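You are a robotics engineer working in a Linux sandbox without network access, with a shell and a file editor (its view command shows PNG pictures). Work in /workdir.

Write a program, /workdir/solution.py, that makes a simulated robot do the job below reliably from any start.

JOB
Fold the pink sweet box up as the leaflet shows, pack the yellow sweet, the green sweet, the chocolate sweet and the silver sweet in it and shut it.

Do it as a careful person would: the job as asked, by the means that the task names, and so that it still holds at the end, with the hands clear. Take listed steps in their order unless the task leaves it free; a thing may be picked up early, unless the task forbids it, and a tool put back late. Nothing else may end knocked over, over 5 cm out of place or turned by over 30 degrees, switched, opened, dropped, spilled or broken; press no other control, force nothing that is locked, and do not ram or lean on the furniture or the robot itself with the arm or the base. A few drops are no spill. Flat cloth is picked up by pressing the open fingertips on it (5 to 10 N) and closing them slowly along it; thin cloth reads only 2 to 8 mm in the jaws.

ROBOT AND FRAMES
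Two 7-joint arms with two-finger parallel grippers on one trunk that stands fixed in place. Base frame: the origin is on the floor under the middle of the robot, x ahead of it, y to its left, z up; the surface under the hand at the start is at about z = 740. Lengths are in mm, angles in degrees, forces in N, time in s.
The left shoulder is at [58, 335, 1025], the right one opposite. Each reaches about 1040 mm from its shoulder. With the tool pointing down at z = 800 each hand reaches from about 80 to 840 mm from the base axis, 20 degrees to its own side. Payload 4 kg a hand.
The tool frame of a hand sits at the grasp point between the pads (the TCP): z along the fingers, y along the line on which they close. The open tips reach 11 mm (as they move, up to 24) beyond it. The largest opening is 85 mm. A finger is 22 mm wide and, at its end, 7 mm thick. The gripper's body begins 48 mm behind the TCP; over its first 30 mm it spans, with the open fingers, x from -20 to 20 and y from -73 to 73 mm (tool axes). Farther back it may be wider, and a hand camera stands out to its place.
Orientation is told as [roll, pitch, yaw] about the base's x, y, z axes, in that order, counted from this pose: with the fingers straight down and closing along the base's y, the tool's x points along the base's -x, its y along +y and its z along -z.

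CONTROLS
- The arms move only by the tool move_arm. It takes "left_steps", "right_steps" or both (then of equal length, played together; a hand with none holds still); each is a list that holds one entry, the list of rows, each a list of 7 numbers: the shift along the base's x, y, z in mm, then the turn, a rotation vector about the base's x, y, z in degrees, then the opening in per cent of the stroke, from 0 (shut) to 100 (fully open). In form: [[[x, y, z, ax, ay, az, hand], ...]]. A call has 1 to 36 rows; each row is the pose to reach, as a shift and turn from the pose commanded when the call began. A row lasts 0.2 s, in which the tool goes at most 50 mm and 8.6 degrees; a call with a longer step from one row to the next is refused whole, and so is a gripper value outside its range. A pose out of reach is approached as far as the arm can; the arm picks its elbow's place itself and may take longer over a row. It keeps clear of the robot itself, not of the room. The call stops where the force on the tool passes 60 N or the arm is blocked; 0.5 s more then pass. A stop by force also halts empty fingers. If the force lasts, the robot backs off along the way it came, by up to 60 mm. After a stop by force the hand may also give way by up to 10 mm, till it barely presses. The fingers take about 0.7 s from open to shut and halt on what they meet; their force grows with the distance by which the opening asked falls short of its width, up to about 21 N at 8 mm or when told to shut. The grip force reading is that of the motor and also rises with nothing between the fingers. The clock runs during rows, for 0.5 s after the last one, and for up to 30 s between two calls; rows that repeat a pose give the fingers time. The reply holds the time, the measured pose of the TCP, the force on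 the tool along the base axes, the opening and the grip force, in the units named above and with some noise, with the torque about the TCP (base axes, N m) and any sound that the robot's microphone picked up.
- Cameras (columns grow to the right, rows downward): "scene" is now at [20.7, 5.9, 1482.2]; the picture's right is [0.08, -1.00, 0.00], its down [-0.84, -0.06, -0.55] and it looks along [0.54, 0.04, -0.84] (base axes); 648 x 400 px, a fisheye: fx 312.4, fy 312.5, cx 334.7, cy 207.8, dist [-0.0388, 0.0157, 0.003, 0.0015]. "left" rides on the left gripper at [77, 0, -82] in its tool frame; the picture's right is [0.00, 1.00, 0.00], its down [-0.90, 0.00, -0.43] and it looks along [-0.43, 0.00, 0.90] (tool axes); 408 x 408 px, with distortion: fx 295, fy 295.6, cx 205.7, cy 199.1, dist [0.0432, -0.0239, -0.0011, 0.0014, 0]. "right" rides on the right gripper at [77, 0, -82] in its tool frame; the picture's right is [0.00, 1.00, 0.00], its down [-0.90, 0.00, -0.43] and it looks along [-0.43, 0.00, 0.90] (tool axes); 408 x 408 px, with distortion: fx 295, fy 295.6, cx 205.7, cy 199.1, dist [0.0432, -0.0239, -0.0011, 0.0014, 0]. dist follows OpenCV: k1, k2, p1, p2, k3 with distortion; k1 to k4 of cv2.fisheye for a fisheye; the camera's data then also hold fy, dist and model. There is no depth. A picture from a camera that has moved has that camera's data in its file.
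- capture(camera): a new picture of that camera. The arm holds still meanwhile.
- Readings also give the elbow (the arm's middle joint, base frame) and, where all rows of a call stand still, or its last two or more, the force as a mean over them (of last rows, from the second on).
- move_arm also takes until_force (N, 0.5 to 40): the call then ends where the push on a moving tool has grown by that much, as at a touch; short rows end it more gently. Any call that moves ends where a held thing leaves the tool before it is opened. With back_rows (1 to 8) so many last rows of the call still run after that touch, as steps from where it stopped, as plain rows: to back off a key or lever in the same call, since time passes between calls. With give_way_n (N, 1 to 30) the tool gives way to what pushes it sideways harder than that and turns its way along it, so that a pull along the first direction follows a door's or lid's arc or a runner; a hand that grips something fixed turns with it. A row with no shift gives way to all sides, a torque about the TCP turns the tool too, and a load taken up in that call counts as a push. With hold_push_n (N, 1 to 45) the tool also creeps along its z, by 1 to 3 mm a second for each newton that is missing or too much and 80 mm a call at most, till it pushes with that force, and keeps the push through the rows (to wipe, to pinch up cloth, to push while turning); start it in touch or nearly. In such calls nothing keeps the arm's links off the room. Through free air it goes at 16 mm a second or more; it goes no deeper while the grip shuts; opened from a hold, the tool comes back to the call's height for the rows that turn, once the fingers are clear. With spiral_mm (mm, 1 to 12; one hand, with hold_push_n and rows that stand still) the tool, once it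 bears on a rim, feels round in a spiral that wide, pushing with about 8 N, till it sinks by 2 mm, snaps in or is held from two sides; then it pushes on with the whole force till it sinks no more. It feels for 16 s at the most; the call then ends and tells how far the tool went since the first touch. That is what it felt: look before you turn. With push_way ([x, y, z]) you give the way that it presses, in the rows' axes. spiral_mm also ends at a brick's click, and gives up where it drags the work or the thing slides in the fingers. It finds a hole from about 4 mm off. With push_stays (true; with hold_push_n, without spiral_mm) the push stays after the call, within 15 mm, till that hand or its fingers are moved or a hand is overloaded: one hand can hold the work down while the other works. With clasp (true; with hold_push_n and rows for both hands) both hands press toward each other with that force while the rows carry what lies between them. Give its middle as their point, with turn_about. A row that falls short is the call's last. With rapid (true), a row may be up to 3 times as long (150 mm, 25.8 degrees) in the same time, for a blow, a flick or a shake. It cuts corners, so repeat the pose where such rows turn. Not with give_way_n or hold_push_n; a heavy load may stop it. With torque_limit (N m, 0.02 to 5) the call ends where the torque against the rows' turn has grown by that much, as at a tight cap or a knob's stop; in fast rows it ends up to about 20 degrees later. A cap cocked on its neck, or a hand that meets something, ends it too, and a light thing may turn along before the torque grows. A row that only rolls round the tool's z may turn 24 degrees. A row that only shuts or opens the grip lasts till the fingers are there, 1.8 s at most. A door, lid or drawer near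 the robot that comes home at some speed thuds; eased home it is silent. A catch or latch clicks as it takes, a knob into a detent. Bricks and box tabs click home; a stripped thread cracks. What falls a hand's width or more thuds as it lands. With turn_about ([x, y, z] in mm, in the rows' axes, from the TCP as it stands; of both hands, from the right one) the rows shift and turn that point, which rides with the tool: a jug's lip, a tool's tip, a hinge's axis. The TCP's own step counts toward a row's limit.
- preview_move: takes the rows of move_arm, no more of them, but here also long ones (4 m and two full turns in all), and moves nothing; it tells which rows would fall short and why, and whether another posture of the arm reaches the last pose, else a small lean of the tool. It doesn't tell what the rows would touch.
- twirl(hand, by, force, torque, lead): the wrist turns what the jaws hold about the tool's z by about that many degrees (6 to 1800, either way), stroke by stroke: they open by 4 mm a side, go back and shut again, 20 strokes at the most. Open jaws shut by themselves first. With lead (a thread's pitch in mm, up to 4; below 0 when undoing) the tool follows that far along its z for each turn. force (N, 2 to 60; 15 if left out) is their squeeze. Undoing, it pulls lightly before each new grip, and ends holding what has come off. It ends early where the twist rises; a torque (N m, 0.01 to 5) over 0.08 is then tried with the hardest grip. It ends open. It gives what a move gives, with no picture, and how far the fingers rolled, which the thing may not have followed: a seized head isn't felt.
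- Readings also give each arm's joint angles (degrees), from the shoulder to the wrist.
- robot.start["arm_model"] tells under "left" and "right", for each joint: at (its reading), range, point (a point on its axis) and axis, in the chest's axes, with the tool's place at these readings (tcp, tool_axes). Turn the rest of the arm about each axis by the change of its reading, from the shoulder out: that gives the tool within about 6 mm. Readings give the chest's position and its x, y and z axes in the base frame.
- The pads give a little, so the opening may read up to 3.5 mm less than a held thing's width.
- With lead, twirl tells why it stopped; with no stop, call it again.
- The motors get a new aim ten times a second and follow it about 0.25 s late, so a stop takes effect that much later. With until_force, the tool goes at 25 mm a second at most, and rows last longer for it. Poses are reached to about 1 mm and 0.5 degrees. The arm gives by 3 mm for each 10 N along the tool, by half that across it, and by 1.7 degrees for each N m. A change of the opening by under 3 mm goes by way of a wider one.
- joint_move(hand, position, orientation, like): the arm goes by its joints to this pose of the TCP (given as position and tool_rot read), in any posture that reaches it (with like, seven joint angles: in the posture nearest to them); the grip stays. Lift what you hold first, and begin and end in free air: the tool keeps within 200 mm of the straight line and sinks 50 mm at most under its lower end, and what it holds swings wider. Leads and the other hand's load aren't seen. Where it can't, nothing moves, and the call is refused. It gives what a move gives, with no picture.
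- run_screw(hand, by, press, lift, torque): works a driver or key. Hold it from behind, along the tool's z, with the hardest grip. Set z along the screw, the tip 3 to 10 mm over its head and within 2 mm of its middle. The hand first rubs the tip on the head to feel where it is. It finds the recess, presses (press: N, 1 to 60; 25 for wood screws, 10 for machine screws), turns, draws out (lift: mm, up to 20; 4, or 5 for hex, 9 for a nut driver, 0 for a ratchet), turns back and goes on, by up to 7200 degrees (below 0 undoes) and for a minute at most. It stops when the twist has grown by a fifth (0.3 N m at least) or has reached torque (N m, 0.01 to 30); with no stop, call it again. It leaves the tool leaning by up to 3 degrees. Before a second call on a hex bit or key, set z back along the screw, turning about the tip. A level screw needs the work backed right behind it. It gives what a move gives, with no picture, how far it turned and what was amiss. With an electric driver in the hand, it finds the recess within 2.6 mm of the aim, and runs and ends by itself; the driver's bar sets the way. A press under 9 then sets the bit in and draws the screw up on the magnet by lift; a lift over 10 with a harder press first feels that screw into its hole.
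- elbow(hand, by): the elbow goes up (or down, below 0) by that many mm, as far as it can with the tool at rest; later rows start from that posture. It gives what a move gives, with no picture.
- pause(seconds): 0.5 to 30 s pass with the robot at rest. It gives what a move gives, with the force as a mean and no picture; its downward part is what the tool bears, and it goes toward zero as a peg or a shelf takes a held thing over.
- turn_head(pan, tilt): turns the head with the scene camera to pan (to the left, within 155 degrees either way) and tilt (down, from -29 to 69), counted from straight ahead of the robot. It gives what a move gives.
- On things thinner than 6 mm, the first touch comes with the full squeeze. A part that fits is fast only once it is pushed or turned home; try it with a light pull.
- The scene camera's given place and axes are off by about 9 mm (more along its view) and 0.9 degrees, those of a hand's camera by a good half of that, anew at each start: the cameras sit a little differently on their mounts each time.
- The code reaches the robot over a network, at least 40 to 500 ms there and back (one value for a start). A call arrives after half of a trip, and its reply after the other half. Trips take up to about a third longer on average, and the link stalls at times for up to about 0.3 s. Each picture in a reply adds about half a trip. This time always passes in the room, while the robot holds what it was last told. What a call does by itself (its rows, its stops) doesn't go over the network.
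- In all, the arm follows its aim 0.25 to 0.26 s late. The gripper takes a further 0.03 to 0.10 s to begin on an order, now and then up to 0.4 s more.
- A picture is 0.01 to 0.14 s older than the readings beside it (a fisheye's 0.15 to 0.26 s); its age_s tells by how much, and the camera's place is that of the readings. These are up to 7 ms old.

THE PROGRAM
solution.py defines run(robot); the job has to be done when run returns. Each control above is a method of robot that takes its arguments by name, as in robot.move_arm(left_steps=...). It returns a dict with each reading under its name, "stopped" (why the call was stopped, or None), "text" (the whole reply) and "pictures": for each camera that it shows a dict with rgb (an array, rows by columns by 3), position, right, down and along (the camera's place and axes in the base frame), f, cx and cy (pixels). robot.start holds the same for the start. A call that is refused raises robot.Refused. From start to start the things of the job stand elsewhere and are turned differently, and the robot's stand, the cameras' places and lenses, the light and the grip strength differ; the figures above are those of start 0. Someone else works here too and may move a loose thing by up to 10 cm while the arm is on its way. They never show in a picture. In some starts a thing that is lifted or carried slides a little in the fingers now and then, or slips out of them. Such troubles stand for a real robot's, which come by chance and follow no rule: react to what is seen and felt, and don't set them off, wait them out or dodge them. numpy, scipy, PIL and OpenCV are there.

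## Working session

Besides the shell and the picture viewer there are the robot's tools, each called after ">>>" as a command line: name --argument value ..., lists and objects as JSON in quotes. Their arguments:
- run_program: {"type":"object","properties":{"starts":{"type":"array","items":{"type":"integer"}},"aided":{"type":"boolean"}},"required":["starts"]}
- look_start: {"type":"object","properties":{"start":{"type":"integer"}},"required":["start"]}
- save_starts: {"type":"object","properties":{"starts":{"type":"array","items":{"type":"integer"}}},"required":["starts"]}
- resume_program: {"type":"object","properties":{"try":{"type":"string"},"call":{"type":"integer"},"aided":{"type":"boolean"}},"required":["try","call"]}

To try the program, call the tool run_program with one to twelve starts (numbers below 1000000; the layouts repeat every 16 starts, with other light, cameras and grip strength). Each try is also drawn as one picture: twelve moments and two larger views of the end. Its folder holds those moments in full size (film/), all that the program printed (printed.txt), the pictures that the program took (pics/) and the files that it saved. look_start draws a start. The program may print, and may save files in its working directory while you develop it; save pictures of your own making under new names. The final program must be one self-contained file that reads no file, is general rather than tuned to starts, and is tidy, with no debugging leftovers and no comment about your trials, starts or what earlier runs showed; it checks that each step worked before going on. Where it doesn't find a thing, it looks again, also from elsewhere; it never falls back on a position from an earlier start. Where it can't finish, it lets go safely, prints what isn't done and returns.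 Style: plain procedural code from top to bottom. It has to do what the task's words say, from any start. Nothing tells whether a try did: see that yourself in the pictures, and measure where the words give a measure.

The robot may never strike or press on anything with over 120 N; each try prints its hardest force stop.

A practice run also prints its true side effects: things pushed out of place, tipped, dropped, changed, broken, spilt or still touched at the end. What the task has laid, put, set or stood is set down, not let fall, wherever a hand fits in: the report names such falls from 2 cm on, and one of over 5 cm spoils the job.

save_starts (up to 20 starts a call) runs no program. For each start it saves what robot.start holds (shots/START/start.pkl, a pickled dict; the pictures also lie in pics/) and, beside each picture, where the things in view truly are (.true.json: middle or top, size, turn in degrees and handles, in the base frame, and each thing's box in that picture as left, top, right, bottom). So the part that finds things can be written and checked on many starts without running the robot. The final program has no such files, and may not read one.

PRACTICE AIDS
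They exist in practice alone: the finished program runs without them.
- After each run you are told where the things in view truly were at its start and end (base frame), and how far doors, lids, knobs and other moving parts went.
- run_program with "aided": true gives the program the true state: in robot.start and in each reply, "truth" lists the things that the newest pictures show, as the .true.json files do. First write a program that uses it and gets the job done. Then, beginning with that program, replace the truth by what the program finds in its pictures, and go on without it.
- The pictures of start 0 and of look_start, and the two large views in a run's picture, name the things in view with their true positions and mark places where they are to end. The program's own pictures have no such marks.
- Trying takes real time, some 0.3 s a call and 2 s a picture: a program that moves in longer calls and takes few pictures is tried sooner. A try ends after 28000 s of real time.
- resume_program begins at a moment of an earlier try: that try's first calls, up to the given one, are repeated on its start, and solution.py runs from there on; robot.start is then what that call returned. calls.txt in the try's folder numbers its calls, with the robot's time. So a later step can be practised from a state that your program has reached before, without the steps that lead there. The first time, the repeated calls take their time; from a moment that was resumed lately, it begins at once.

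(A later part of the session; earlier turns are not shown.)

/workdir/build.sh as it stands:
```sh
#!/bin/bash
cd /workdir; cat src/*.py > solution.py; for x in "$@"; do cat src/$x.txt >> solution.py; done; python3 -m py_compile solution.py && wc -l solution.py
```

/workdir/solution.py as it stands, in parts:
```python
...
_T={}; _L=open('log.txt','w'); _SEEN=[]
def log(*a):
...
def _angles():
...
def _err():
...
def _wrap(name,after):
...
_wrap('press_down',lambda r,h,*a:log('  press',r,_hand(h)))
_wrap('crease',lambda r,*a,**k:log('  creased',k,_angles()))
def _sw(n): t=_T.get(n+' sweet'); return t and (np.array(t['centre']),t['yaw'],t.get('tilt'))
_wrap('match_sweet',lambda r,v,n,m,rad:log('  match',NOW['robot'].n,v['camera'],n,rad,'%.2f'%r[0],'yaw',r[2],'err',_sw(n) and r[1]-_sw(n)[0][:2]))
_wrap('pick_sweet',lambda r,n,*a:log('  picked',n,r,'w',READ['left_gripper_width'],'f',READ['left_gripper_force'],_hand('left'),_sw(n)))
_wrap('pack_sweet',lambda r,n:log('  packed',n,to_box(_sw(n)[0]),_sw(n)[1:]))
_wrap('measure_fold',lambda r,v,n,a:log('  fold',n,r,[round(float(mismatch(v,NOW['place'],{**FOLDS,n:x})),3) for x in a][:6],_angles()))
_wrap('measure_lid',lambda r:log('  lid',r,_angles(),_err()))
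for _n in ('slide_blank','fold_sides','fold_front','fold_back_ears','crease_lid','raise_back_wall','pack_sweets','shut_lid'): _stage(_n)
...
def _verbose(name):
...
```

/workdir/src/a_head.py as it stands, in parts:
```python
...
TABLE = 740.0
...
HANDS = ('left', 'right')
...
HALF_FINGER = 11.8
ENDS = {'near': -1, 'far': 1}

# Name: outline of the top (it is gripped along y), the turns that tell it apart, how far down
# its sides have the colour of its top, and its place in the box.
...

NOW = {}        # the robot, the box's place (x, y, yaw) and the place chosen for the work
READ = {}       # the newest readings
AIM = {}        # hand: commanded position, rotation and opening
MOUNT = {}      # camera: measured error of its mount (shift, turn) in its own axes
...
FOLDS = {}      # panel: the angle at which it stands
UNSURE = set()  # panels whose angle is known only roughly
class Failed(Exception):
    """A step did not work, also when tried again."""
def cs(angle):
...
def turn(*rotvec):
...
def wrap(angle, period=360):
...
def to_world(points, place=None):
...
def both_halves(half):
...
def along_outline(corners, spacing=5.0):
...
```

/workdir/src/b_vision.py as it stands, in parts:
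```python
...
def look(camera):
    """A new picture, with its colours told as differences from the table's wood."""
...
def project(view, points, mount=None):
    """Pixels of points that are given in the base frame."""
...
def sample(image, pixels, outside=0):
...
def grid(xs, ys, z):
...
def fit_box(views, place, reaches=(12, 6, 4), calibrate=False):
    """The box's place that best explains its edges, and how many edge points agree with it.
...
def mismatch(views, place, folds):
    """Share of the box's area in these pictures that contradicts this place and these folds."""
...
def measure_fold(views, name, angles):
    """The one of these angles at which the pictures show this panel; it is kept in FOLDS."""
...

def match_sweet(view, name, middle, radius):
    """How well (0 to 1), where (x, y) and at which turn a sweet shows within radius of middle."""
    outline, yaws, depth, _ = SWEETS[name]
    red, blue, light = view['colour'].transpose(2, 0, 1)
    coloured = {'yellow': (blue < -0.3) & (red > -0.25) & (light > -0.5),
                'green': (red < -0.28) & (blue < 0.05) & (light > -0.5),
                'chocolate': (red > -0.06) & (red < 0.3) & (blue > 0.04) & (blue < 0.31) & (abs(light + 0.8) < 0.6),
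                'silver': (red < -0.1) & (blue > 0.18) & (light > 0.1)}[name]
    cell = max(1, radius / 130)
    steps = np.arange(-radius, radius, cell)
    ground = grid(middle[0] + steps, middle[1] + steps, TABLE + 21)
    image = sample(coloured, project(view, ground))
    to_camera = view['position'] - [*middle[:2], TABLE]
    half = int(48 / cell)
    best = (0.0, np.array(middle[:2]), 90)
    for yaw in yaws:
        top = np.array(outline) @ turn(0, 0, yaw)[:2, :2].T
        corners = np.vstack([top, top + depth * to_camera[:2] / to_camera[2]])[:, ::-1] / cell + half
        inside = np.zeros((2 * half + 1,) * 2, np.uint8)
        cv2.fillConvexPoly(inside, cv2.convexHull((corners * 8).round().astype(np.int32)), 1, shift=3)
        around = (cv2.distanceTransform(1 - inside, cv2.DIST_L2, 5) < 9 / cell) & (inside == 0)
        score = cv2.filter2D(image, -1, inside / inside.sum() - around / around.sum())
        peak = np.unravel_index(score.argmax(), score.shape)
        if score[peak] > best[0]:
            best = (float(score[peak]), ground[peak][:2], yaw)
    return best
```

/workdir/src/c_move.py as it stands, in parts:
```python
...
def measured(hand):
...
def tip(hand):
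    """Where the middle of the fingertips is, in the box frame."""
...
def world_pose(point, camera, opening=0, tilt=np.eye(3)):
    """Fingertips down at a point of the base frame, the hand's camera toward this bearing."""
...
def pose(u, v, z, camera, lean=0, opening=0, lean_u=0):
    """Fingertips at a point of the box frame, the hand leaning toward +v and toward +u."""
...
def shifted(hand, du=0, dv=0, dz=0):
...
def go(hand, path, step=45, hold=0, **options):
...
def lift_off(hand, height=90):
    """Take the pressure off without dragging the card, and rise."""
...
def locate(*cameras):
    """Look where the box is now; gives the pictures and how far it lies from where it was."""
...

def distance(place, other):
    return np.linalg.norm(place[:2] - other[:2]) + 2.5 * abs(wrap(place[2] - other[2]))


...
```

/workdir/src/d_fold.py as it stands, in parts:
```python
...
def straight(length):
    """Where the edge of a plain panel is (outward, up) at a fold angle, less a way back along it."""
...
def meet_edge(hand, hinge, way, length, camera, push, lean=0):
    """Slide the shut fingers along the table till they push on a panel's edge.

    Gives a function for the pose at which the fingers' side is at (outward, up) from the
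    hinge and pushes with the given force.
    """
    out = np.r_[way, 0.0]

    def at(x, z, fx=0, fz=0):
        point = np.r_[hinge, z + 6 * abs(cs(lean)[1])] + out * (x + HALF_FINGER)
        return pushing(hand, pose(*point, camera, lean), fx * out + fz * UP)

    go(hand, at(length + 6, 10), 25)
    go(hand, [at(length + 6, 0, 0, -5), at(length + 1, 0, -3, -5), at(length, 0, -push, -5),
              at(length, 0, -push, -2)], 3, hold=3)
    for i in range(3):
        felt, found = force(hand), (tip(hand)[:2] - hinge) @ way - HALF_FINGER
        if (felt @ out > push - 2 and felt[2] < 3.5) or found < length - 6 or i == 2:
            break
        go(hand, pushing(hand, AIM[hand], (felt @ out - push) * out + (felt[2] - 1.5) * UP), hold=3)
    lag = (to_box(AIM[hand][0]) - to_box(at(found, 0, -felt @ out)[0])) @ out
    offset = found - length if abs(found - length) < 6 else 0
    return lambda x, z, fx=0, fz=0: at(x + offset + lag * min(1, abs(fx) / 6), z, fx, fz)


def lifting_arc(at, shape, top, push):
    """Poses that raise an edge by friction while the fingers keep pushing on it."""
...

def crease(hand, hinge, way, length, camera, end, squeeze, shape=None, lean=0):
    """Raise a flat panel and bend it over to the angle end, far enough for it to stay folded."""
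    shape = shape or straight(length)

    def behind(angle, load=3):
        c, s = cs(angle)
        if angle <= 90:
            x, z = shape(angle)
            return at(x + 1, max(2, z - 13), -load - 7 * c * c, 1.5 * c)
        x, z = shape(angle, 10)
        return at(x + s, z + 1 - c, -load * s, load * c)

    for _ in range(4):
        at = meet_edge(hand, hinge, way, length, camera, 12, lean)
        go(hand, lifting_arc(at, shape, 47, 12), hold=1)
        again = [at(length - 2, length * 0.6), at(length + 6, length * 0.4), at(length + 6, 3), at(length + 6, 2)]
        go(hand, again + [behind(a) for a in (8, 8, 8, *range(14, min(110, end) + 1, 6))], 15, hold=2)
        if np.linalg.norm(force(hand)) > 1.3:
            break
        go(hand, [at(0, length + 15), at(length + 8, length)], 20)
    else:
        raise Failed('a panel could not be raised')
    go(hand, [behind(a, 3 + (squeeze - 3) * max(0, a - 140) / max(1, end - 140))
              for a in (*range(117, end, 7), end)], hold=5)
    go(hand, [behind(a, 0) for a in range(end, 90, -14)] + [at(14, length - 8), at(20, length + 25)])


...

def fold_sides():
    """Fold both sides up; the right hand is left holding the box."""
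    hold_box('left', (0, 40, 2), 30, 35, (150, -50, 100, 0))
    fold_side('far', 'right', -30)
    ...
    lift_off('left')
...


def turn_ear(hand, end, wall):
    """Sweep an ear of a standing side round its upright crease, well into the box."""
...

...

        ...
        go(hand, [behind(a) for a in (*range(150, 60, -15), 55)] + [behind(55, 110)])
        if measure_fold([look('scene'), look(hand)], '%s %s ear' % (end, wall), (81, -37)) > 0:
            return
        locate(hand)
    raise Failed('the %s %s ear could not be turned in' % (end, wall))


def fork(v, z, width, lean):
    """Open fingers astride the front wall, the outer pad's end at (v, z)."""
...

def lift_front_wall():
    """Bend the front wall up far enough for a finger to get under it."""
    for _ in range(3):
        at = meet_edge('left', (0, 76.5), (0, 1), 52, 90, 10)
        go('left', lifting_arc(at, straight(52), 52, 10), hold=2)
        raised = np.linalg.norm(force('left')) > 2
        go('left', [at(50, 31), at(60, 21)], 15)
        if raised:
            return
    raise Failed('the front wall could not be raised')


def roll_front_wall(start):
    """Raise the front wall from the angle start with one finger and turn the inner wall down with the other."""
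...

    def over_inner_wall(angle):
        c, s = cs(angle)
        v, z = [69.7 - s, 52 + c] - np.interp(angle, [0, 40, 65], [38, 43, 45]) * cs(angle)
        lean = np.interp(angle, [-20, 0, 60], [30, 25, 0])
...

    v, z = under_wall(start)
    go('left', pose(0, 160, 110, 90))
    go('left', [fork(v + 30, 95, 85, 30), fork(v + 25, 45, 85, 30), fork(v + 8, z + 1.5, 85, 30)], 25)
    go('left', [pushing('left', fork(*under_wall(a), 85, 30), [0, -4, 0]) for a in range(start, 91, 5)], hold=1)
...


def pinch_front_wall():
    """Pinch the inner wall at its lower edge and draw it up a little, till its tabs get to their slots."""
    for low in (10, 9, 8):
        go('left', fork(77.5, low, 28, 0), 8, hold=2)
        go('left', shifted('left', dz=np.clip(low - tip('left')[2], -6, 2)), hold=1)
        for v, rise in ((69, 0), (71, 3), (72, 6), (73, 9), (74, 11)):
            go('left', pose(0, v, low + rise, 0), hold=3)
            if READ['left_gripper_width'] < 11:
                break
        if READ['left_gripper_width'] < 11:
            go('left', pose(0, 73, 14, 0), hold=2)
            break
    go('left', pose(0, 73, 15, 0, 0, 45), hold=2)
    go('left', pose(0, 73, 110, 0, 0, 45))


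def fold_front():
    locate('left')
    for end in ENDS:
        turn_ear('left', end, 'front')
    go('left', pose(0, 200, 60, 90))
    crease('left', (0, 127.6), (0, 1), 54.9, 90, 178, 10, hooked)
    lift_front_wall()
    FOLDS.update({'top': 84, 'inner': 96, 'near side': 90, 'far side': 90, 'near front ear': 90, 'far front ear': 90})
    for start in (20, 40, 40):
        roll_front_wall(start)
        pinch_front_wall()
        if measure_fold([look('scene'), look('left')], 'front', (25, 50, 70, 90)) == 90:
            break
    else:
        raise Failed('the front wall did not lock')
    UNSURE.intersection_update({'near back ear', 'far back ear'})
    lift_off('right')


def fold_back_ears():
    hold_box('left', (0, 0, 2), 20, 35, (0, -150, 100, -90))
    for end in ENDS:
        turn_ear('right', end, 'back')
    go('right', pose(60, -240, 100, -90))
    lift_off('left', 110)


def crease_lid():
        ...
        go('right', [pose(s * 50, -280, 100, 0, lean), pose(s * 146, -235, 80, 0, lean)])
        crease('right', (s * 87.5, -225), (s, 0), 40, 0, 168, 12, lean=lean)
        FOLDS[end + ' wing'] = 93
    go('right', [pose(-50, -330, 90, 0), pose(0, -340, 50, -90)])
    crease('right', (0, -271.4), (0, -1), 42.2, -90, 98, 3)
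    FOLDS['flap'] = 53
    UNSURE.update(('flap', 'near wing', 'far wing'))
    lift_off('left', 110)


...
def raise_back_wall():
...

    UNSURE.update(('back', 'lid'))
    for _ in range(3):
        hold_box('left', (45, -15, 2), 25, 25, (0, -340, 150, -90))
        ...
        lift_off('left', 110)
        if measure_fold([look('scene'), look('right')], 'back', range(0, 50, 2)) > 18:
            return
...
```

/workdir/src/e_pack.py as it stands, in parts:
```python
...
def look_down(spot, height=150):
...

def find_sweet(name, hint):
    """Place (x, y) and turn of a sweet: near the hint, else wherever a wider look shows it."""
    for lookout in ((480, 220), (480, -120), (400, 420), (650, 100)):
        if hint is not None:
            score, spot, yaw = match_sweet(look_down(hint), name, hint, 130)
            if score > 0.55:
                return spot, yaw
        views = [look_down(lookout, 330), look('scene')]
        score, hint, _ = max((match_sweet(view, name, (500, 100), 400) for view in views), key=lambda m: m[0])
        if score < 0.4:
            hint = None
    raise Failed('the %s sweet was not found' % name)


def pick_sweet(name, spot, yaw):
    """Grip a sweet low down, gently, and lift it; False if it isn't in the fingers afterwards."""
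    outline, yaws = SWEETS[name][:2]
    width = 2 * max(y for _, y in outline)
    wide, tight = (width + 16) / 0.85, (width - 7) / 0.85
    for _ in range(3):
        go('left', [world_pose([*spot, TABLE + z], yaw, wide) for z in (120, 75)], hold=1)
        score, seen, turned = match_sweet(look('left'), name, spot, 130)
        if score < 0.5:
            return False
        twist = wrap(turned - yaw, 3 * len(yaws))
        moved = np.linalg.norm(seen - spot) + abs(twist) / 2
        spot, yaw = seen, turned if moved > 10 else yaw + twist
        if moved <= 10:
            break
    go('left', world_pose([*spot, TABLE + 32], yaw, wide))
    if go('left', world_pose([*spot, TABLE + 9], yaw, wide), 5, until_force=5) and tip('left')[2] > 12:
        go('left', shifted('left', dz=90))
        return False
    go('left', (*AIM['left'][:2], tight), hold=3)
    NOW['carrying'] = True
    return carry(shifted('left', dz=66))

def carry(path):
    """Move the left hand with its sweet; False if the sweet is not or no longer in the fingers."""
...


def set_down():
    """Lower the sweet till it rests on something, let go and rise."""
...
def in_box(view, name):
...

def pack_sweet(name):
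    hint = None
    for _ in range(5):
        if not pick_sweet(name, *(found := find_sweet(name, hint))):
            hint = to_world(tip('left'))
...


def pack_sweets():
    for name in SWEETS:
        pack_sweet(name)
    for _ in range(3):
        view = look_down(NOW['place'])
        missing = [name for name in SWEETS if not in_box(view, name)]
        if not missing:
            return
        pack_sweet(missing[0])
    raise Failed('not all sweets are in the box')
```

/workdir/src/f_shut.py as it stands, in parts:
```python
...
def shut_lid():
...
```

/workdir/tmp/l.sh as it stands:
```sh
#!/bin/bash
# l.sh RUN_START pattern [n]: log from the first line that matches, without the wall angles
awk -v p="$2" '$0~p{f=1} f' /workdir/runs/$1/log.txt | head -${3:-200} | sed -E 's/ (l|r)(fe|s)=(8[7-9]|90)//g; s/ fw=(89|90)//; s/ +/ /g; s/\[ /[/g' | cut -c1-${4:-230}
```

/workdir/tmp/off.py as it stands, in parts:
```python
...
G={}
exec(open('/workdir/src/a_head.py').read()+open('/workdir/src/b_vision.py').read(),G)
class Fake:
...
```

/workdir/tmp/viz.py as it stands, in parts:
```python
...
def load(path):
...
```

```bash
cd /workdir
python3 - <<'EOF'
s=open('src/d_fold.py').read()
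a=s.index('def crease('); b=s.index('def fold_sides(')
s=s[:a]+'''def crease(hand, name, hinge, way, length, camera, end, squeeze, shape=None, lean=0):
    """Raise a flat panel and bend it over to the angle end, from which it springs back part of the way."""
    shape = shape or straight(length)
    rest = 0.6 * end - 8

    def behind(angle, load=3):
        c, s = cs(angle)
        if angle <= 90:
            x, z = shape(angle)
            return at(x + 1, max(2, z - 13), -load - 7 * c * c, 1.5 * c)
        x, z = shape(angle, 10)
        return at(x + s, z + 1 - c, -load * s, load * c)

    for _ in range(4):
        at = meet_edge(hand, hinge, way, length, camera, 12, lean)
        go(hand, lifting_arc(at, shape, 47, 12), hold=1)
        again = [at(length - 2, length * 0.6), at(length + 6, length * 0.4), at(length + 6, 3), at(length + 6, 2)]
        go(hand, again + [behind(a) for a in (8, 8, 8, *range(14, min(110, end) + 1, 6))], 15, hold=1)
        go(hand, [behind(a, 3 + (squeeze - 3) * max(0, a - 140) / max(1, end - 140))
                  for a in (*range(117, end, 7), end)], hold=5)
        go(hand, [behind(a, 0) for a in range(end, 90, -14)] + [at(14, length - 8), at(25, length + 25), at(50, 100)])
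        if inspect(hand, name, np.linspace(rest, 0, 4)) == rest:
            return
    raise Failed('the %s could not be folded' % name)


def fold_side(end, hand, v):
    ears = (end + ' front ear', end + ' back ear')
    FOLDS.update(dict.fromkeys(ears, -37))
    UNSURE.update(ears)
    crease(hand, end + ' side', (ENDS[end] * 91.5, v), (ENDS[end], 0), 51, 0, 162, 24)


'''+s[b:]
s=s.replace('''    go(hand, at(length + 6, 10), 25)
    go(hand, [at(length + 6, 0, 0, -5), at(length + 1''','''    go(hand, at(length + 10, 10), 25)
    go(hand, [at(length + 10, 0, 0, -5), at(length + 1''')
s=s.replace('''        if measure_fold([look('scene'), look(hand)], '%s %s ear' % (end, wall), (81, -37)) > 0:
            return
        locate(hand)
''','''        if inspect(hand, '%s %s ear' % (end, wall), (81, -37)) > 0:
            return
''')
a=s.index('def lift_front_wall():'); b=s.index('def roll_front_wall(')
s=s[:a]+'''def lift_front_wall():
    """Bend the front wall up far enough for a finger to get under it."""
    for _ in range(3):
        at = meet_edge('left', (0, 76.5), (0, 1), 52, 90, 10)
        go('left', lifting_arc(at, straight(52), 54, 10), hold=1)
        go('left', [at(50, 31), at(60, 21)], 15)
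        go('left', pose(0, 170, 90, 90))
        if inspect('left', 'front', (22, 0)) > 0:
            return
    raise Failed('the front wall could not be raised')


'''+s[b:]
s=s.replace("np.interp(angle, [0, 40, 65], [38, 43, 45])","np.interp(angle, [0, 60], [37, 43])")
s=s.replace("    go('left', pose(0, 160, 110, 90))\n    go('left', [fork(v + 30","    go('left', [fork(v + 30")
a=s.index('def pinch_front_wall():'); b=s.index('def fold_back_ears(')
s=s[:a]+'''def pinch_front_wall():
    """Pinch the inner wall at its lower edge and draw it up a little, till its tabs get to their slots."""
    for low in (11, 10, 9):
        if READ['left_gripper_width'] > 40:
            return
        go('left', fork(77.5, low, 28, 0), 8, hold=2)
        go('left', shifted('left', dz=np.clip(low - tip('left')[2], -6, 2)), hold=1)
        for v, rise in ((69, 0), (71, 3), (72, 6), (73, 9), (74, 11)):
            go('left', pose(0, v, low + rise, 0), hold=3)
            if READ['left_gripper_width'] < 11:
                go('left', pose(0, 73, 14, 0), hold=1)
                return


def fold_front():
    locate('left')
    for end in ENDS:
        turn_ear('left', end, 'front')
    go('left', pose(0, 200, 80, 90))
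    crease('left', 'top', (0, 127.6), (0, 1), 54.9, 90, 145, 4, hooked)
    lift_front_wall()
    FOLDS.update({'near side': 90, 'far side': 90, 'near front ear': 90, 'far front ear': 90})
    for start in (18, 40, 40):
        roll_front_wall(start)
        pinch_front_wall()
        opening = min(100, READ['left_gripper_width'] / 0.85 + 35)
        go('left', (*shifted('left', dz=1)[:2], opening), hold=2)
        go('left', [shifted('left', dz=80), pose(0, 130, 120, 90)])
        FOLDS.update(top=87, inner=93)
        if inspect('left', 'front', (90, 70, 50, 25)) == 90:
            break
    else:
        raise Failed('the front wall did not lock')
    go('left', pose(0, 73, 65, 90))
    go('left', pose(0, 73, 47, 90), 3, hold=2)
    go('left', pose(0, 73, 110, 90))
    UNSURE.intersection_update({'near back ear', 'far back ear'})
    lift_off('right')


'''+s[b:]
s=s.replace('''        crease('right', (s * 87.5, -225), (s, 0), 40, 0, 168, 12, lean=lean)
        FOLDS[end + ' wing'] = 93
''','''        crease('right', end + ' wing', (s * 87.5, -225), (s, 0), 40, 0, 168, 12, lean=lean)
''').replace('''    crease('right', (0, -271.4), (0, -1), 42.2, -90, 98, 3)
    FOLDS['flap'] = 53
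    UNSURE.update(('flap', 'near wing', 'far wing'))
''','''    crease('right', 'flap', (0, -271.4), (0, -1), 42.2, -90, 98, 3)
''').replace("measure_fold([look('scene'), look('right')], 'back', range(0, 50, 2)) > 18","inspect('right', 'back', range(0, 50, 4)) > 18")
s=s.replace("    UNSURE.update(('back', 'lid'))\n","    UNSURE.add('lid')\n")
open('src/d_fold.py','w').write(s)

s=open('src/c_move.py').read()
s=s.replace('''def distance(place, other):''','''def inspect(hand, name, angles):
    """Look at which of these angles a panel stands, and whether the held box has crept."""
    views = [look('scene'), look(hand)]
    UNSURE.add(name)
    measure_fold(views, name, angles)
    NOW['place'] = fit_box(views, NOW['place'])[0]
    return measure_fold(views, name, angles)


def distance(place, other):''')
open('src/c_move.py','w').write(s)

s=open('src/debug.txt').read()
a=s.index("_wrap('measure_fold'"); b=s.index("_wrap('measure_lid'")
s=s[:a]+"""_M=[]
_wrap('measure_fold',lambda r,v,n,a:_M.append([round(float(mismatch(v,NOW['place'],{**FOLDS,n:x})),3) for x in a][:8]))
_wrap('inspect',lambda r,h,n,a:log('  inspect',n,'%.0f'%r,_M[-1],'err',_err(),_angles()))
"""+s[b:]
s=s.replace("_wrap('crease',lambda r,*a,**k:log('  creased',k,_angles()))\n","")
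open('src/debug.txt','w').write(s)
EOF
cat > src/x1.txt <<'EOF'
for _n in ('push_lid_over','tuck_flap','press_lid','set_down'): _verbose(_n)
EOF
./build.sh debug x1
```

```text
1104 solution.py
```

>>> run_program --starts '[7]' --aided true

```text
start 7: the program ran to its end; ended at 489 s after 260 calls; force stops 0; side effects: none; picture: runs/061_start7/film.png
truly, at the start (base frame, mm): pink sweet box middle [405.0, -164.0, 741.0], turned -171.0 degrees; yellow sweet middle [500.0, 163.0, 753.0], turned 57.0 degrees; pink sweet box inside top [405.0, -166.0, 743.0], turned -171.0 degrees; green sweet middle [540.0, 225.0, 753.0], turned 57.0 degrees; chocolate sweet middle [438.0, 204.0, 753.0], turned 57.0 degrees; silver sweet middle [478.0, 266.0, 752.0], turned 57.0 degrees; pink sweet box front wall middle [390.0, -63.0, 741.0], turned to -0.0 degrees (shut 90.0, open 0.0); pink sweet box left front ear middle [505.0, -45.0, 741.0], turned to -0.0 degrees (shut 90.0, open 0.0); pink sweet box left side middle [521.0, -147.0, 741.0], turned to 0.0 degrees (shut 90.0, open 0.0); sweets tray middle [489.0, 214.0, 746.0], turned 57.0 degrees; pink sweet box wall top middle [385.0, -35.0, 741.0], turned to -0.0 degrees (shut 90.0, open 0.0); pink sweet box inner wall middle [381.0, -7.0, 741.0], turned to -0.0 degrees (shut 90.0, open 0.0); sweet box leaflet middle [676.0, -214.0, 873.0], turned -85.0 degrees; pink sweet box back wall middle [421.0, -265.0, 741.0], turned to -0.0 degrees (shut 90.0, open 0.0); pink sweet box left back ear middle [536.0, -247.0, 741.0], turned to 0.0 degrees (shut 90.0, open 0.0); pink sweet box right front ear middle [274.0, -81.0, 741.0], turned to -0.0 degrees (shut 90.0, open 0.0)
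truly, at the end (base frame, mm): pink sweet box middle [360.0, -192.0, 741.0], turned 179.0 degrees; yellow sweet middle [492.0, 192.0, 753.0], turned 56.0 degrees; pink sweet box inside top [360.0, -193.0, 743.0], turned 179.0 degrees; green sweet middle [540.0, 225.0, 753.0], turned 57.0 degrees; chocolate sweet middle [436.0, 203.0, 753.0], turned 57.0 degrees; silver sweet middle [478.0, 266.0, 752.0], turned 57.0 degrees; sweets tray middle [489.0, 214.0, 746.0], turned 57.0 degrees; pink sweet box lid flap middle [357.0, -449.0, 843.0], turned to 52.6 degrees (shut 90.0, open 0.0); pink sweet box lid middle [358.0, -379.0, 793.0], turned to -1.5 degrees (shut 90.0, open 0.0); pink sweet box left lid wing middle [444.0, -375.0, 812.0], turned to 93.8 degrees (shut 90.0, open 0.0); pink sweet box right lid wing middle [271.0, -373.0, 812.0], turned to 89.6 degrees (shut 90.0, open 0.0); pink sweet box wall top middle [361.0, -118.0, 793.0], turned to 87.7 degrees (shut 90.0, open 0.0); pink sweet box front wall middle [361.0, -115.0, 767.0], turned to 89.4 degrees (shut 90.0, open 0.0); pink sweet box inner wall middle [361.0, -122.0, 768.0], turned to 91.5 degrees (shut 90.0, open 0.0); yellow baby t-shirt middle [313.0, -878.0, 771.0]; folded yellow baby t-shirt middle [520.0, -855.0, 770.0], turned -89.0 degrees
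truly, parts that move: pink sweet box front wall turns from 90 (shut) to 0 (open) degrees: -0 at the start, -0.4 to 90.4 on the way, 89.4 at the end; pink sweet box left front ear turns from 90 (shut) to 0 (open) degrees: -0 at the start, -78.8 to 149 on the way, 89.6 at the end; pink sweet box left side turns from 90 (shut) to 0 (open) degrees: 0 at the start, 0 to 161.5 on the way, 89.1 at the end; pink sweet box wall top turns from 90 (shut) to 0 (open) degrees: -0 at the start, -0 to 134.8 on the way, 87.7 at the end; pink sweet box inner wall turns from 90 (shut) to 0 (open) degrees: -0 at the start, -9.2 to 109.2 on the way, 91.5 at the end; pink sweet box back wall turns from 90 (shut) to 0 (open) degrees: -0 at the start, -0.2 to 73.2 on the way, 25.9 at the end; pink sweet box left back ear turns from 90 (shut) to 0 (open) degrees: 0 at the start, -78.9 to 152.8 on the way, 82.7 at the end; pink sweet box right front ear turns from 90 (shut) to 0 (open) degrees: -0 at the start, -78.8 to 148.4 on the way, 89.6 at the end
FAILED the yellow sweet could not be packed
```

```bash
cd /workdir; tmp/l.sh 061_start7 "== slide" | sed -E 's/ (l|r)(be|lw)=-?[0-9]+//g' | grep -v "press True\| locate" | cut -c1-170
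```

```text
 62 == slide_blank call 28 j7 {'left': 165.9, 'right': 165.2} 
 82 edge (91.5, -30) off -1.5 r tip [152.8 -30.5 0.1] F [10.3 -1.3 1.6]
 98 inspect far side 89 [0.008, 0.057, 0.21, 0.288] err [0.4 0.9 -0.1] lfe=-39 ls=86
 126 edge (-91.5, 40) off -2.3 l tip [-152. 41.1 0. ] F [-10. 0.6 0.2]
 142 inspect near side 89 [0.031, 0.239, 0.317, 0.296] err [-2.1 -0.1 0.5] ls=86 rfe=-38 rs=85
 147 == fold_sides call 69 j7 {'left': 144.8, 'right': 87.0} ls=86 rfe=-38 rs=85
 159 inspect near front ear 81 [0.012, 0.046] err [-0.1 0.4 0.3] ls=86 rfe=78 rs=82
 171 inspect far front ear 81 [0.011, 0.043] err [0.8 0.7 0.2] lfe=78 ls=83 rfe=78 rs=82
 179 edge (0, 127.6) off -0.7 l tip [1.6 193.6 -0.1] F [-0. 10.7 3.1]
 194 inspect top 79 [0.039, 0.112, 0.389, 0.477] err [0.5 0.4 0.1] iw=4 lfe=78 ls=83 rfe=78 rs=82 wt=72
 203 edge (0, 76.5) off -7.6 l tip [4.8 132.7 20.1] F [-1.3 1.8 0.2]
 208 inspect front 0 [0.327, 0.067] err [2.3 0. -0.4] lfe=78 ls=83 rfe=78 rs=82 wt=72
 216 edge (0, 76.5) off -8.0 l tip [5.5 132.3 19.2] F [-1.2 3. 0.1]
 222 inspect front 0 [0.322, 0.068] err [2.1 -0.2 -0.4] lfe=78 ls=83 rfe=78 rs=82 wt=72
 230 edge (0, 76.5) off -7.1 l tip [4.7 133.2 21.1] F [-1. 3.3 0.1]
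 236 inspect front 22 [0.083, 0.202] err [0.3 0.9 0. ] fw=18 lfe=78 ls=83 rfe=78 rs=82 wt=72
 258 ! call 123 move_arm ['heard: click, click']
 263 inspect front 90 [0.046, 0.071, 0.174, 0.333] err [-2.8 0.2 0.8] iw=97 wt=82
 273 == fold_front call 132 j7 {'left': 157.0, 'right': 45.5} iw=92 wt=87
 294 inspect near back ear 81 [0.004, 0.037] err [-0.1 1.2 0. ] iw=92 wt=88
 306 inspect far back ear 81 [0.004, 0.035] err [-0. 1.2 0.7] iw=92 wt=88
 314 == fold_back_ears call 155 j7 {'left': 134.3, 'right': 100.2} iw=92 wt=88
 334 edge (87.5, -225) off -1.5 r tip [137.8 -225.2 0.5] F [12.2 -1.8 0.8]
 350 inspect far wing 93 [0.008, 0.013, 0.11, 0.175] err [-0.7 0.1 0.6] wt=88
 359 edge (-87.5, -225) off 0.9 r tip [-140.2 -225.7 2.6] F [-10.5 -1.4 0. ]
 374 inspect near wing 93 [0.006, 0.142, 0.194, 0.19] err [-1.3 0.8 -0. ] wt=88
 385 edge (0, -271.4) off -0.5 r tip [-2.9 -324.9 0. ] F [-2.9 -14.5 0.3]
 397 inspect flap 51 [0.03, 0.139, 0.224, 0.269] err [-0.7 1.2 0.3] lf=53 wt=88
 404 == crease_lid call 194 j7 {'left': 140.1, 'right': 59.8} lf=53 wt=88
 438 inspect back 24 [0.523, 0.465, 0.395, 0.318, 0.228, 0.127, 0.042, 0.077] err [-0.2 0.8 0.9] bw=26 iw=92 wt=88
 438 == raise_back_wall call 215 j7 {'left': 122.6, 'right': 154.9} bw=26 iw=92 wt=88
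 444 match 218 left yellow 400 0.68 yaw 90 err [-3.1 -1.5]
 444 match 218 scene yellow 400 0.72 yaw 90 err [-3.1 -4.5]
 447 match 220 left yellow 130 0.75 yaw 90 err [-0.1 -3.5]
 448 match 222 left yellow 130 0.68 yaw 90 err [-1.1 -4.5]
 454 picked yellow False w 34.7 f 0.2 l tip [139. 348.6 72.4] F [-0.3 0.1 0.4] (array([492., 192., 753.]), 56.0, 0)
 457 match 229 left yellow 130 0.73 yaw 90 err [-0.3 -4. ]
 459 match 231 left yellow 130 0.68 yaw 90 err [-0.3 -5. ]
 463 picked yellow False w 57.7 f 0.3 l tip [129.9 379.4 113.8] F [0.7 0.3 0.1] (array([492., 192., 753.]), 56.0, 0)
 465 match 237 left yellow 130 0.73 yaw 90 err [-0.3 -3.2]
 467 match 239 left yellow 130 0.68 yaw 90 err [-0.3 -5.2]
 471 picked yellow False w 58.1 f 0.0 l tip [130.6 379.6 114.1] F [1. -0.1 -0.2] (array([492., 192., 753.]), 56.0, 0)
 473 match 245 left yellow 130 0.74 yaw 90 err [-0.6 -3. ]
 475 match 247 left yellow 130 0.69 yaw 90 err [-0.6 -3. ]
 479 picked yellow False w 57.9 f 0.0 l tip [128.6 379.1 114.2] F [-0.2 -0.3 -0.6] (array([492., 192., 753.]), 56.0, 0)
 482 match 253 left yellow 130 0.74 yaw 90 err [-0.6 -2.4]
 483 match 255 left yellow 130 0.68 yaw 90 err [-0.6 -3.4]
 487 picked yellow False w 57.9 f 0.1 l tip [129.1 380.6 113.5] F [0.5 -0.7 0.2] (array([492., 192., 753.]), 56.0, 0)
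 488 FAILED the yellow sweet could not be packed
 488 END iw=92 lf=53 wt=88 [-0.2 0.8 0.9]
```

```bash
cd /workdir; python3 tmp/m.py 061 "218_left,220_left,222_left,229_left,231_left,237_left" 0 6 3; sed -n 221,228p runs/061_start7/calls.txt; ls runs/061_start7/film | tr '\n' ' '; grep survey runs/061_start7/log.txt
```

```text
1
221 448.3 s move_arm
222 448.5 s capture
223 449.6 s move_arm
224 451.3 s move_arm
225 453.1 s move_arm
226 454.4 s move_arm
227 455.5 s move_arm
228 457.0 s move_arm
00_0s.png 01_48s.png 02_80s.png 03_112s.png 04_147s.png 05_206s.png 06_250s.png 07_343s.png 08_374s.png 09_406s.png 10_445s.png 11_489s.png   41 survey [ 404.6 -164.     8.8] err [-0.4  0.  -0.2] home [ 360. -190.    0.] {'left': [5.1, 2.5, -2.2, -0.2, -0.3, 0.1], 'right': [-4.4, -7.9, 6.2, -0.3, 0.5, -0.1], 'scene': [-0.2, -7.9, 8.0, -0.4, 0.7, 0.1]}
```

View /workdir/tmp/a.png

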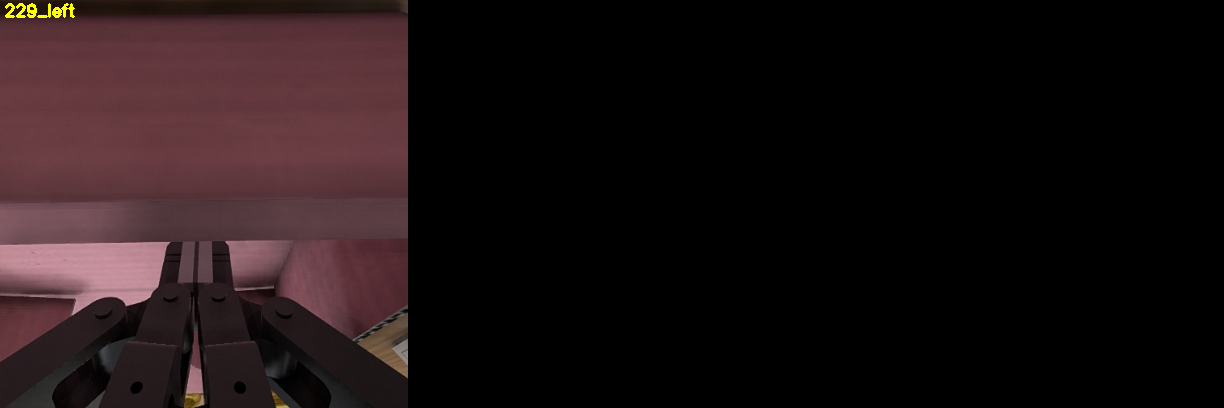

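```bash
cd /workdir; ls runs/061_start7/pics/*.png | wc -l; ls runs/061_start7/pics/*.png | tail -60 | xargs -n1 basename | tr '\n' ' '; python3 -c "
import json;print(json.load(open('runs/061_start7/pics/229_left.json')))"
```

```text
86
073_left.png 074_right.png 083_scene.png 084_left.png 086_scene.png 087_left.png 092_scene.png 093_left.png 098_scene.png 099_left.png 109_scene.png 110_left.png 118_scene.png 119_left.png 127_scene.png 128_left.png 136_scene.png 137_left.png 149_scene.png 150_left.png 158_scene.png 159_left.png 163_scene.png 164_left.png 165_right.png 169_scene.png 170_right.png 174_scene.png 175_right.png 181_scene.png 182_left.png 186_scene.png 187_left.png 188_right.png 197_scene.png 198_right.png 207_scene.png 208_right.png 217_scene.png 218_right.png 223_scene.png 224_left.png 228_scene.png 229_left.png 230_right.png 242_scene.png 243_right.png 245_left.png 246_scene.png 248_left.png 250_left.png 257_left.png 259_left.png 265_left.png 267_left.png 274_left.png 276_left.png 282_left.png 284_left.png 289_scene.png {'position': [406.0, -88.9, 808.7], 'right': [0.9998, -0.0108, 0.0193], 'down': [-0.0218, -0.6208, 0.7836], 'along': [0.0036, -0.7838, -0.6209], 'f': 295.0, 'cx': 205.7, 'cy': 199.1, 'fy': 295.6, 'dist': [0.0432, -0.0239, -0.0011, 0.0014, 0], 'model': 'radial', 'age_s': 0.054}
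```

```bash
cd /workdir; python3 tmp/m.py 061 "245_left,248_left,250_left,257_left,259_left,265_left" 0 6 3
```

```text
6
```

View /workdir/tmp/a.png

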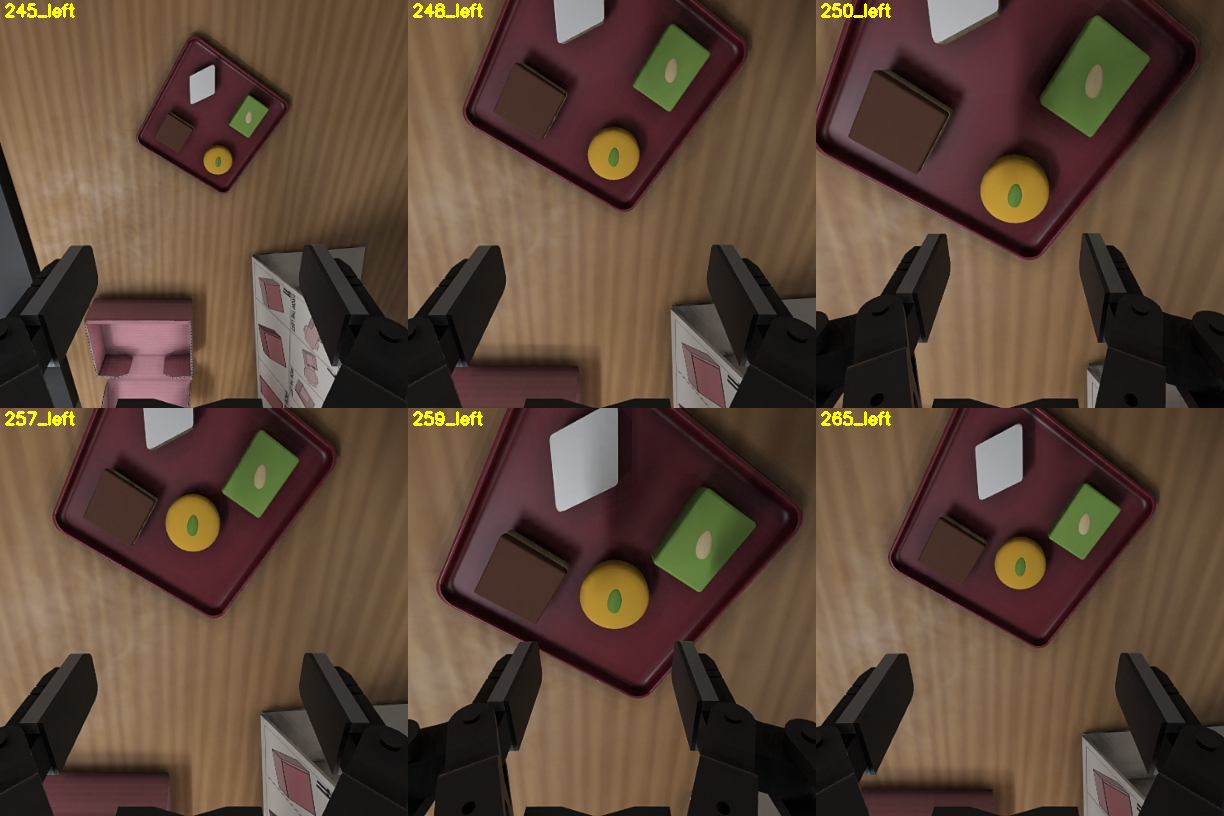

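```bash
cd /workdir; python3 - <<'EOF'
s=open('src/a_head.py').read()
a=s.index('# Name: outline of the top'); b=s.index('NOW = {} ')
s=s[:a]+'''# Name: outline, the turns that tell it apart, the heights between which it shows its colour,
# the ways to grip it (turn, width) and its place in the box.
SWEETS = {
    'yellow': ([(21 * np.cos(a), 21 * np.sin(a)) for a in np.arange(24) * np.pi / 12], [0], (12, 15),
               [(a, 42) for a in range(0, 180, 15)], (33, -28)),
    'green': ([(-23, 17), (23, 17), (23, -17), (-23, -17)], range(0, 180, 3), (6, 22),
              [(0, 34), (90, 46)], (-33, -28)),
    'chocolate': ([(-20, 20), (20, 20), (20, -20), (-20, -20)], range(0, 90, 3), (18, 22),
                  [(0, 40), (90, 40)], (33, 26)),
    'silver': ([(-22.8, 15.4), (10.3, 15.4), (22.8, -15.4), (-10.3, -15.4)], range(0, 180, 3), (21, 21),
               [(0, 31), (-68, 31)], (-33, 26))}

'''+s[b:]
open('src/a_head.py','w').write(s)
s=open('src/b_vision.py').read()
a=s.index('def match_sweet(')
s=s[:a]+'''def sweet_pixels(view, name):
    red, blue, light = view['colour'].transpose(2, 0, 1)
    return {'yellow': (blue < -0.3) & (red > -0.25) & (light > -0.5),
            'green': (red < -0.28) & (blue < 0.05) & (light > -0.5),
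            'chocolate': (red > -0.06) & (red < 0.3) & (blue > 0.04) & (blue < 0.31) & (abs(light + 0.8) < 0.6),
            'silver': (red < -0.1) & (blue > 0.18) & (light > 0.1)}[name]


def match_sweet(view, name, middle, radius):
    """How well (0 to 1), where (x, y) and at which turn a sweet shows within radius of middle."""
    outline, yaws, (low, high) = SWEETS[name][:3]
    cell = max(1, radius / 130)
    steps = np.arange(-radius, radius, cell)
    ground = grid(middle[0] + steps, middle[1] + steps, TABLE + high)
    image = sample(sweet_pixels(view, name), project(view, ground))
    to_camera = view['position'] - [*middle[:2], TABLE + low]
    half = int(48 / cell)
    best = (0.0, np.array(middle[:2]), 0)
    for yaw in yaws:
        top = np.array(outline) @ turn(0, 0, yaw)[:2, :2].T
        corners = np.vstack([top, top + (high - low) * to_camera[:2] / to_camera[2]])[:, ::-1] / cell + half
        inside = np.zeros((2 * half + 1,) * 2, np.uint8)
        cv2.fillConvexPoly(inside, cv2.convexHull((corners * 8).round().astype(np.int32)), 1, shift=3)
        around = (cv2.distanceTransform(1 - inside, cv2.DIST_L2, 5) < 9 / cell) & (inside == 0)
        score = cv2.filter2D(image, -1, inside / inside.sum() - around / around.sum())
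        peak = np.unravel_index(score.argmax(), score.shape)
        if score[peak] > best[0]:
            best = (float(score[peak]), ground[peak][:2], yaw)
    return best


def best_grip(view, name, spot, yaw):
    """The hand's bearing and the sweet's width for the grip that leaves the fingers the most room."""
    walls = to_world(np.c_[(rim := along_outline(both_halves([(84, -66), (84, 62)]), 3)), rim[:, 0] * 0])[:, :2]
    things = [walls]
    for other in SWEETS.keys() - {name}:
        score, place, turned = match_sweet(view, other, spot, 130)
        if score > 0.45:
            things.append(place + along_outline(SWEETS[other][0], 3) @ turn(0, 0, turned)[:2, :2].T)
    things = np.vstack(things) - spot

    def merit(grip):
        bearing, width = grip
        x, y = abs(things @ turn(0, 0, bearing)[:2, :2]).T
        room = np.maximum(x - HALF_FINGER, y - width / 2 - 15).min()
        return min(room, 4) - abs(bearing - 80) / 90 - width / 8

    return max(((45 + wrap(yaw + a - 45, 180), width) for a, width in SWEETS[name][3]), key=merit)


'''
s=s.replace('''    walls = to_world(np.c_[(rim := along_outline(both_halves([(84, -66), (84, 62)]), 3)), rim[:, 0] * 0])[:, :2]
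    things = [walls]
''','''    walls = along_outline(both_halves([(84, -66), (84, 62)]), 3)
    things = [NOW['place'][:2] + walls @ turn(0, 0, NOW['place'][2])[:2, :2].T]
''')
open('src/b_vision.py','w').write(s)

s=open('src/e_pack.py').read()
a=s.index('def find_sweet('); b=s.index('def carry(')
s=s[:a]+'''def find_sweet(name, hint):
    """A sweet's place (x, y) and how to grip it: near the hint, else where a wider look shows it."""
    for lookout in ((480, 220), (480, -120), (400, 420), (650, 100), None):
        if hint is not None:
            view = look_down(hint)
            score, spot, yaw = match_sweet(view, name, hint, 130)
            if score > 0.5:
                return spot, *best_grip(view, name, spot, yaw)
        if lookout:
            views = [look_down(lookout, 330), look('scene')]
            score, hint, _ = max((match_sweet(view, name, (500, 100), 400) for view in views), key=lambda m: m[0])
            hint = hint if score > 0.4 else None
    raise Failed('the %s sweet was not found' % name)


def pick_sweet(name, spot, bearing, width):
    """Grip a sweet low down, gently, and lift it; False if it isn't in the fingers afterwards."""
    def over(height):
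        return world_pose([*spot, TABLE + height], bearing, (width + 16) / 0.85)

    go('left', [over(130), over(70)])
    if go('left', over(30), 5, hold=1, until_force=5):
        return False
    score, seen, _ = match_sweet(look('left'), name, spot, 60)
    if score < 0.45 or np.linalg.norm(seen - spot) > 7:
        return False
    spot = (spot + seen) / 2
    if go('left', [over(27), over(9)], 5, until_force=5) and tip('left')[2] > 14:
        return False
    go('left', (*AIM['left'][:2], (width - 7) / 0.85), hold=3)
    NOW['carrying'] = True
    return carry(shifted('left', dz=64))


'''+s[b:]
a=s.index('def pack_sweet('); b=s.index('def pack_sweets(')
s=s[:a]+'''def pack_sweet(name, hint):
    u, v = SWEETS[name][4]
    for _ in range(6):
        if pick_sweet(name, *find_sweet(name, hint)) and carry(pose(u, v, 72, 90, 0, AIM['left'][2])):
            locate('left')
            if carry([pose(u, v, z, 90, 0, AIM['left'][2]) for z in (72, 22)]):
                set_down()
                if in_box(look_down(NOW['place']), name):
                    return
        hint = to_world(tip('left'))
        go('left', shifted('left', dz=max(5, 120 - tip('left')[2])), 25)


'''+'''def pack_sweets():
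    for name in SWEETS:
        pack_sweet(name, None)
    view = look_down(NOW['place'])
    missing = [name for name in SWEETS if not in_box(view, name)]
    if missing:
        raise Failed('not in the box: the %s sweet' % ', '.join(missing))


'''
s=s.replace("def pack_sweet(name, hint):\n    u, v = SWEETS[name][4]\n","def pack_sweet(name):\n    u, v = SWEETS[name][4]\n    hint = None\n").replace("pack_sweet(name, None)","pack_sweet(name)")
open('src/e_pack.py','w').write(s)

s=open('src/d_fold.py').read()
s=s.replace('''    for _ in range(3):
        at = meet_edge('left', (0, 76.5), (0, 1), 52, 90, 10)''','''    for _ in range(3):
        go('left', [pose(0, 175, 90, 90), pose(0, 170, 20, 90)])
        at = meet_edge('left', (0, 76.5), (0, 1), 52, 90, 10)''')
open('src/d_fold.py','w').write(s)
s=open('src/debug.txt').read()
s=s.replace("lambda r,v,n,m,rad:log('  match'","lambda r,v,n,m,rad:n==_CUR[-1] and log('  match'")
s=s.replace("_wrap('pick_sweet',lambda r,n,*a:log('  picked',n,r,","_CUR=['']\n_ps=pack_sweet\ndef pack_sweet(n): _CUR.append(n); return _ps(n)\n_wrap('pick_sweet',lambda r,n,*a:log('  picked',n,r,a[1:],")
s+='''def _restore(robot,mount,folds):
    NOW['robot']=robot; READ.update(robot.start)
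    b=_T['pink sweet box']; NOW['place']=np.array([*b['centre'][:2],wrap(b['yaw']+180)])
    for h in HANDS: AIM[h]=(*measured(h),READ[h+'_gripper_width']/.85)
    MOUNT.update({c:np.array(m) for c,m in mount.items()}); FOLDS.update(folds); UNSURE.update(('back','lid','flap','near wing','far wing','near back ear','far back ear'))
_TUB={'front':90,'top':87,'inner':93,'back':24,'flap':51,**{e+' '+n:a for e in ENDS for n,a in (('side',90),('front ear',90),('back ear',81),('wing',93))}}
'''
open('src/debug.txt','w').write(s)
EOF
cat > src/x2.txt <<'EOF'
for _n in ('push_lid_over','tuck_flap','press_lid','set_down'): _verbose(_n)
def _exp(robot):
    _restore(robot,{'left': [5.1, 2.5, -2.2, -0.2, -0.3, 0.1], 'right': [-4.4, -7.9, 6.2, -0.3, 0.5, -0.1], 'scene': [-0.2, -7.9, 8.0, -0.4, 0.7, 0.1]},_TUB)
    locate('right'); pack_sweets(); shut_lid()
_run=_exp
EOF
./build.sh debug x2; sed -n 211,217p runs/061_start7/calls.txt
```

```text
1131 solution.py
211 435.2 s move_arm
212 437.3 s move_arm
213 438.3 s joint_move
214 438.5 s capture
215 438.9 s capture
216 444.0 s move_arm
217 444.2 s capture
```

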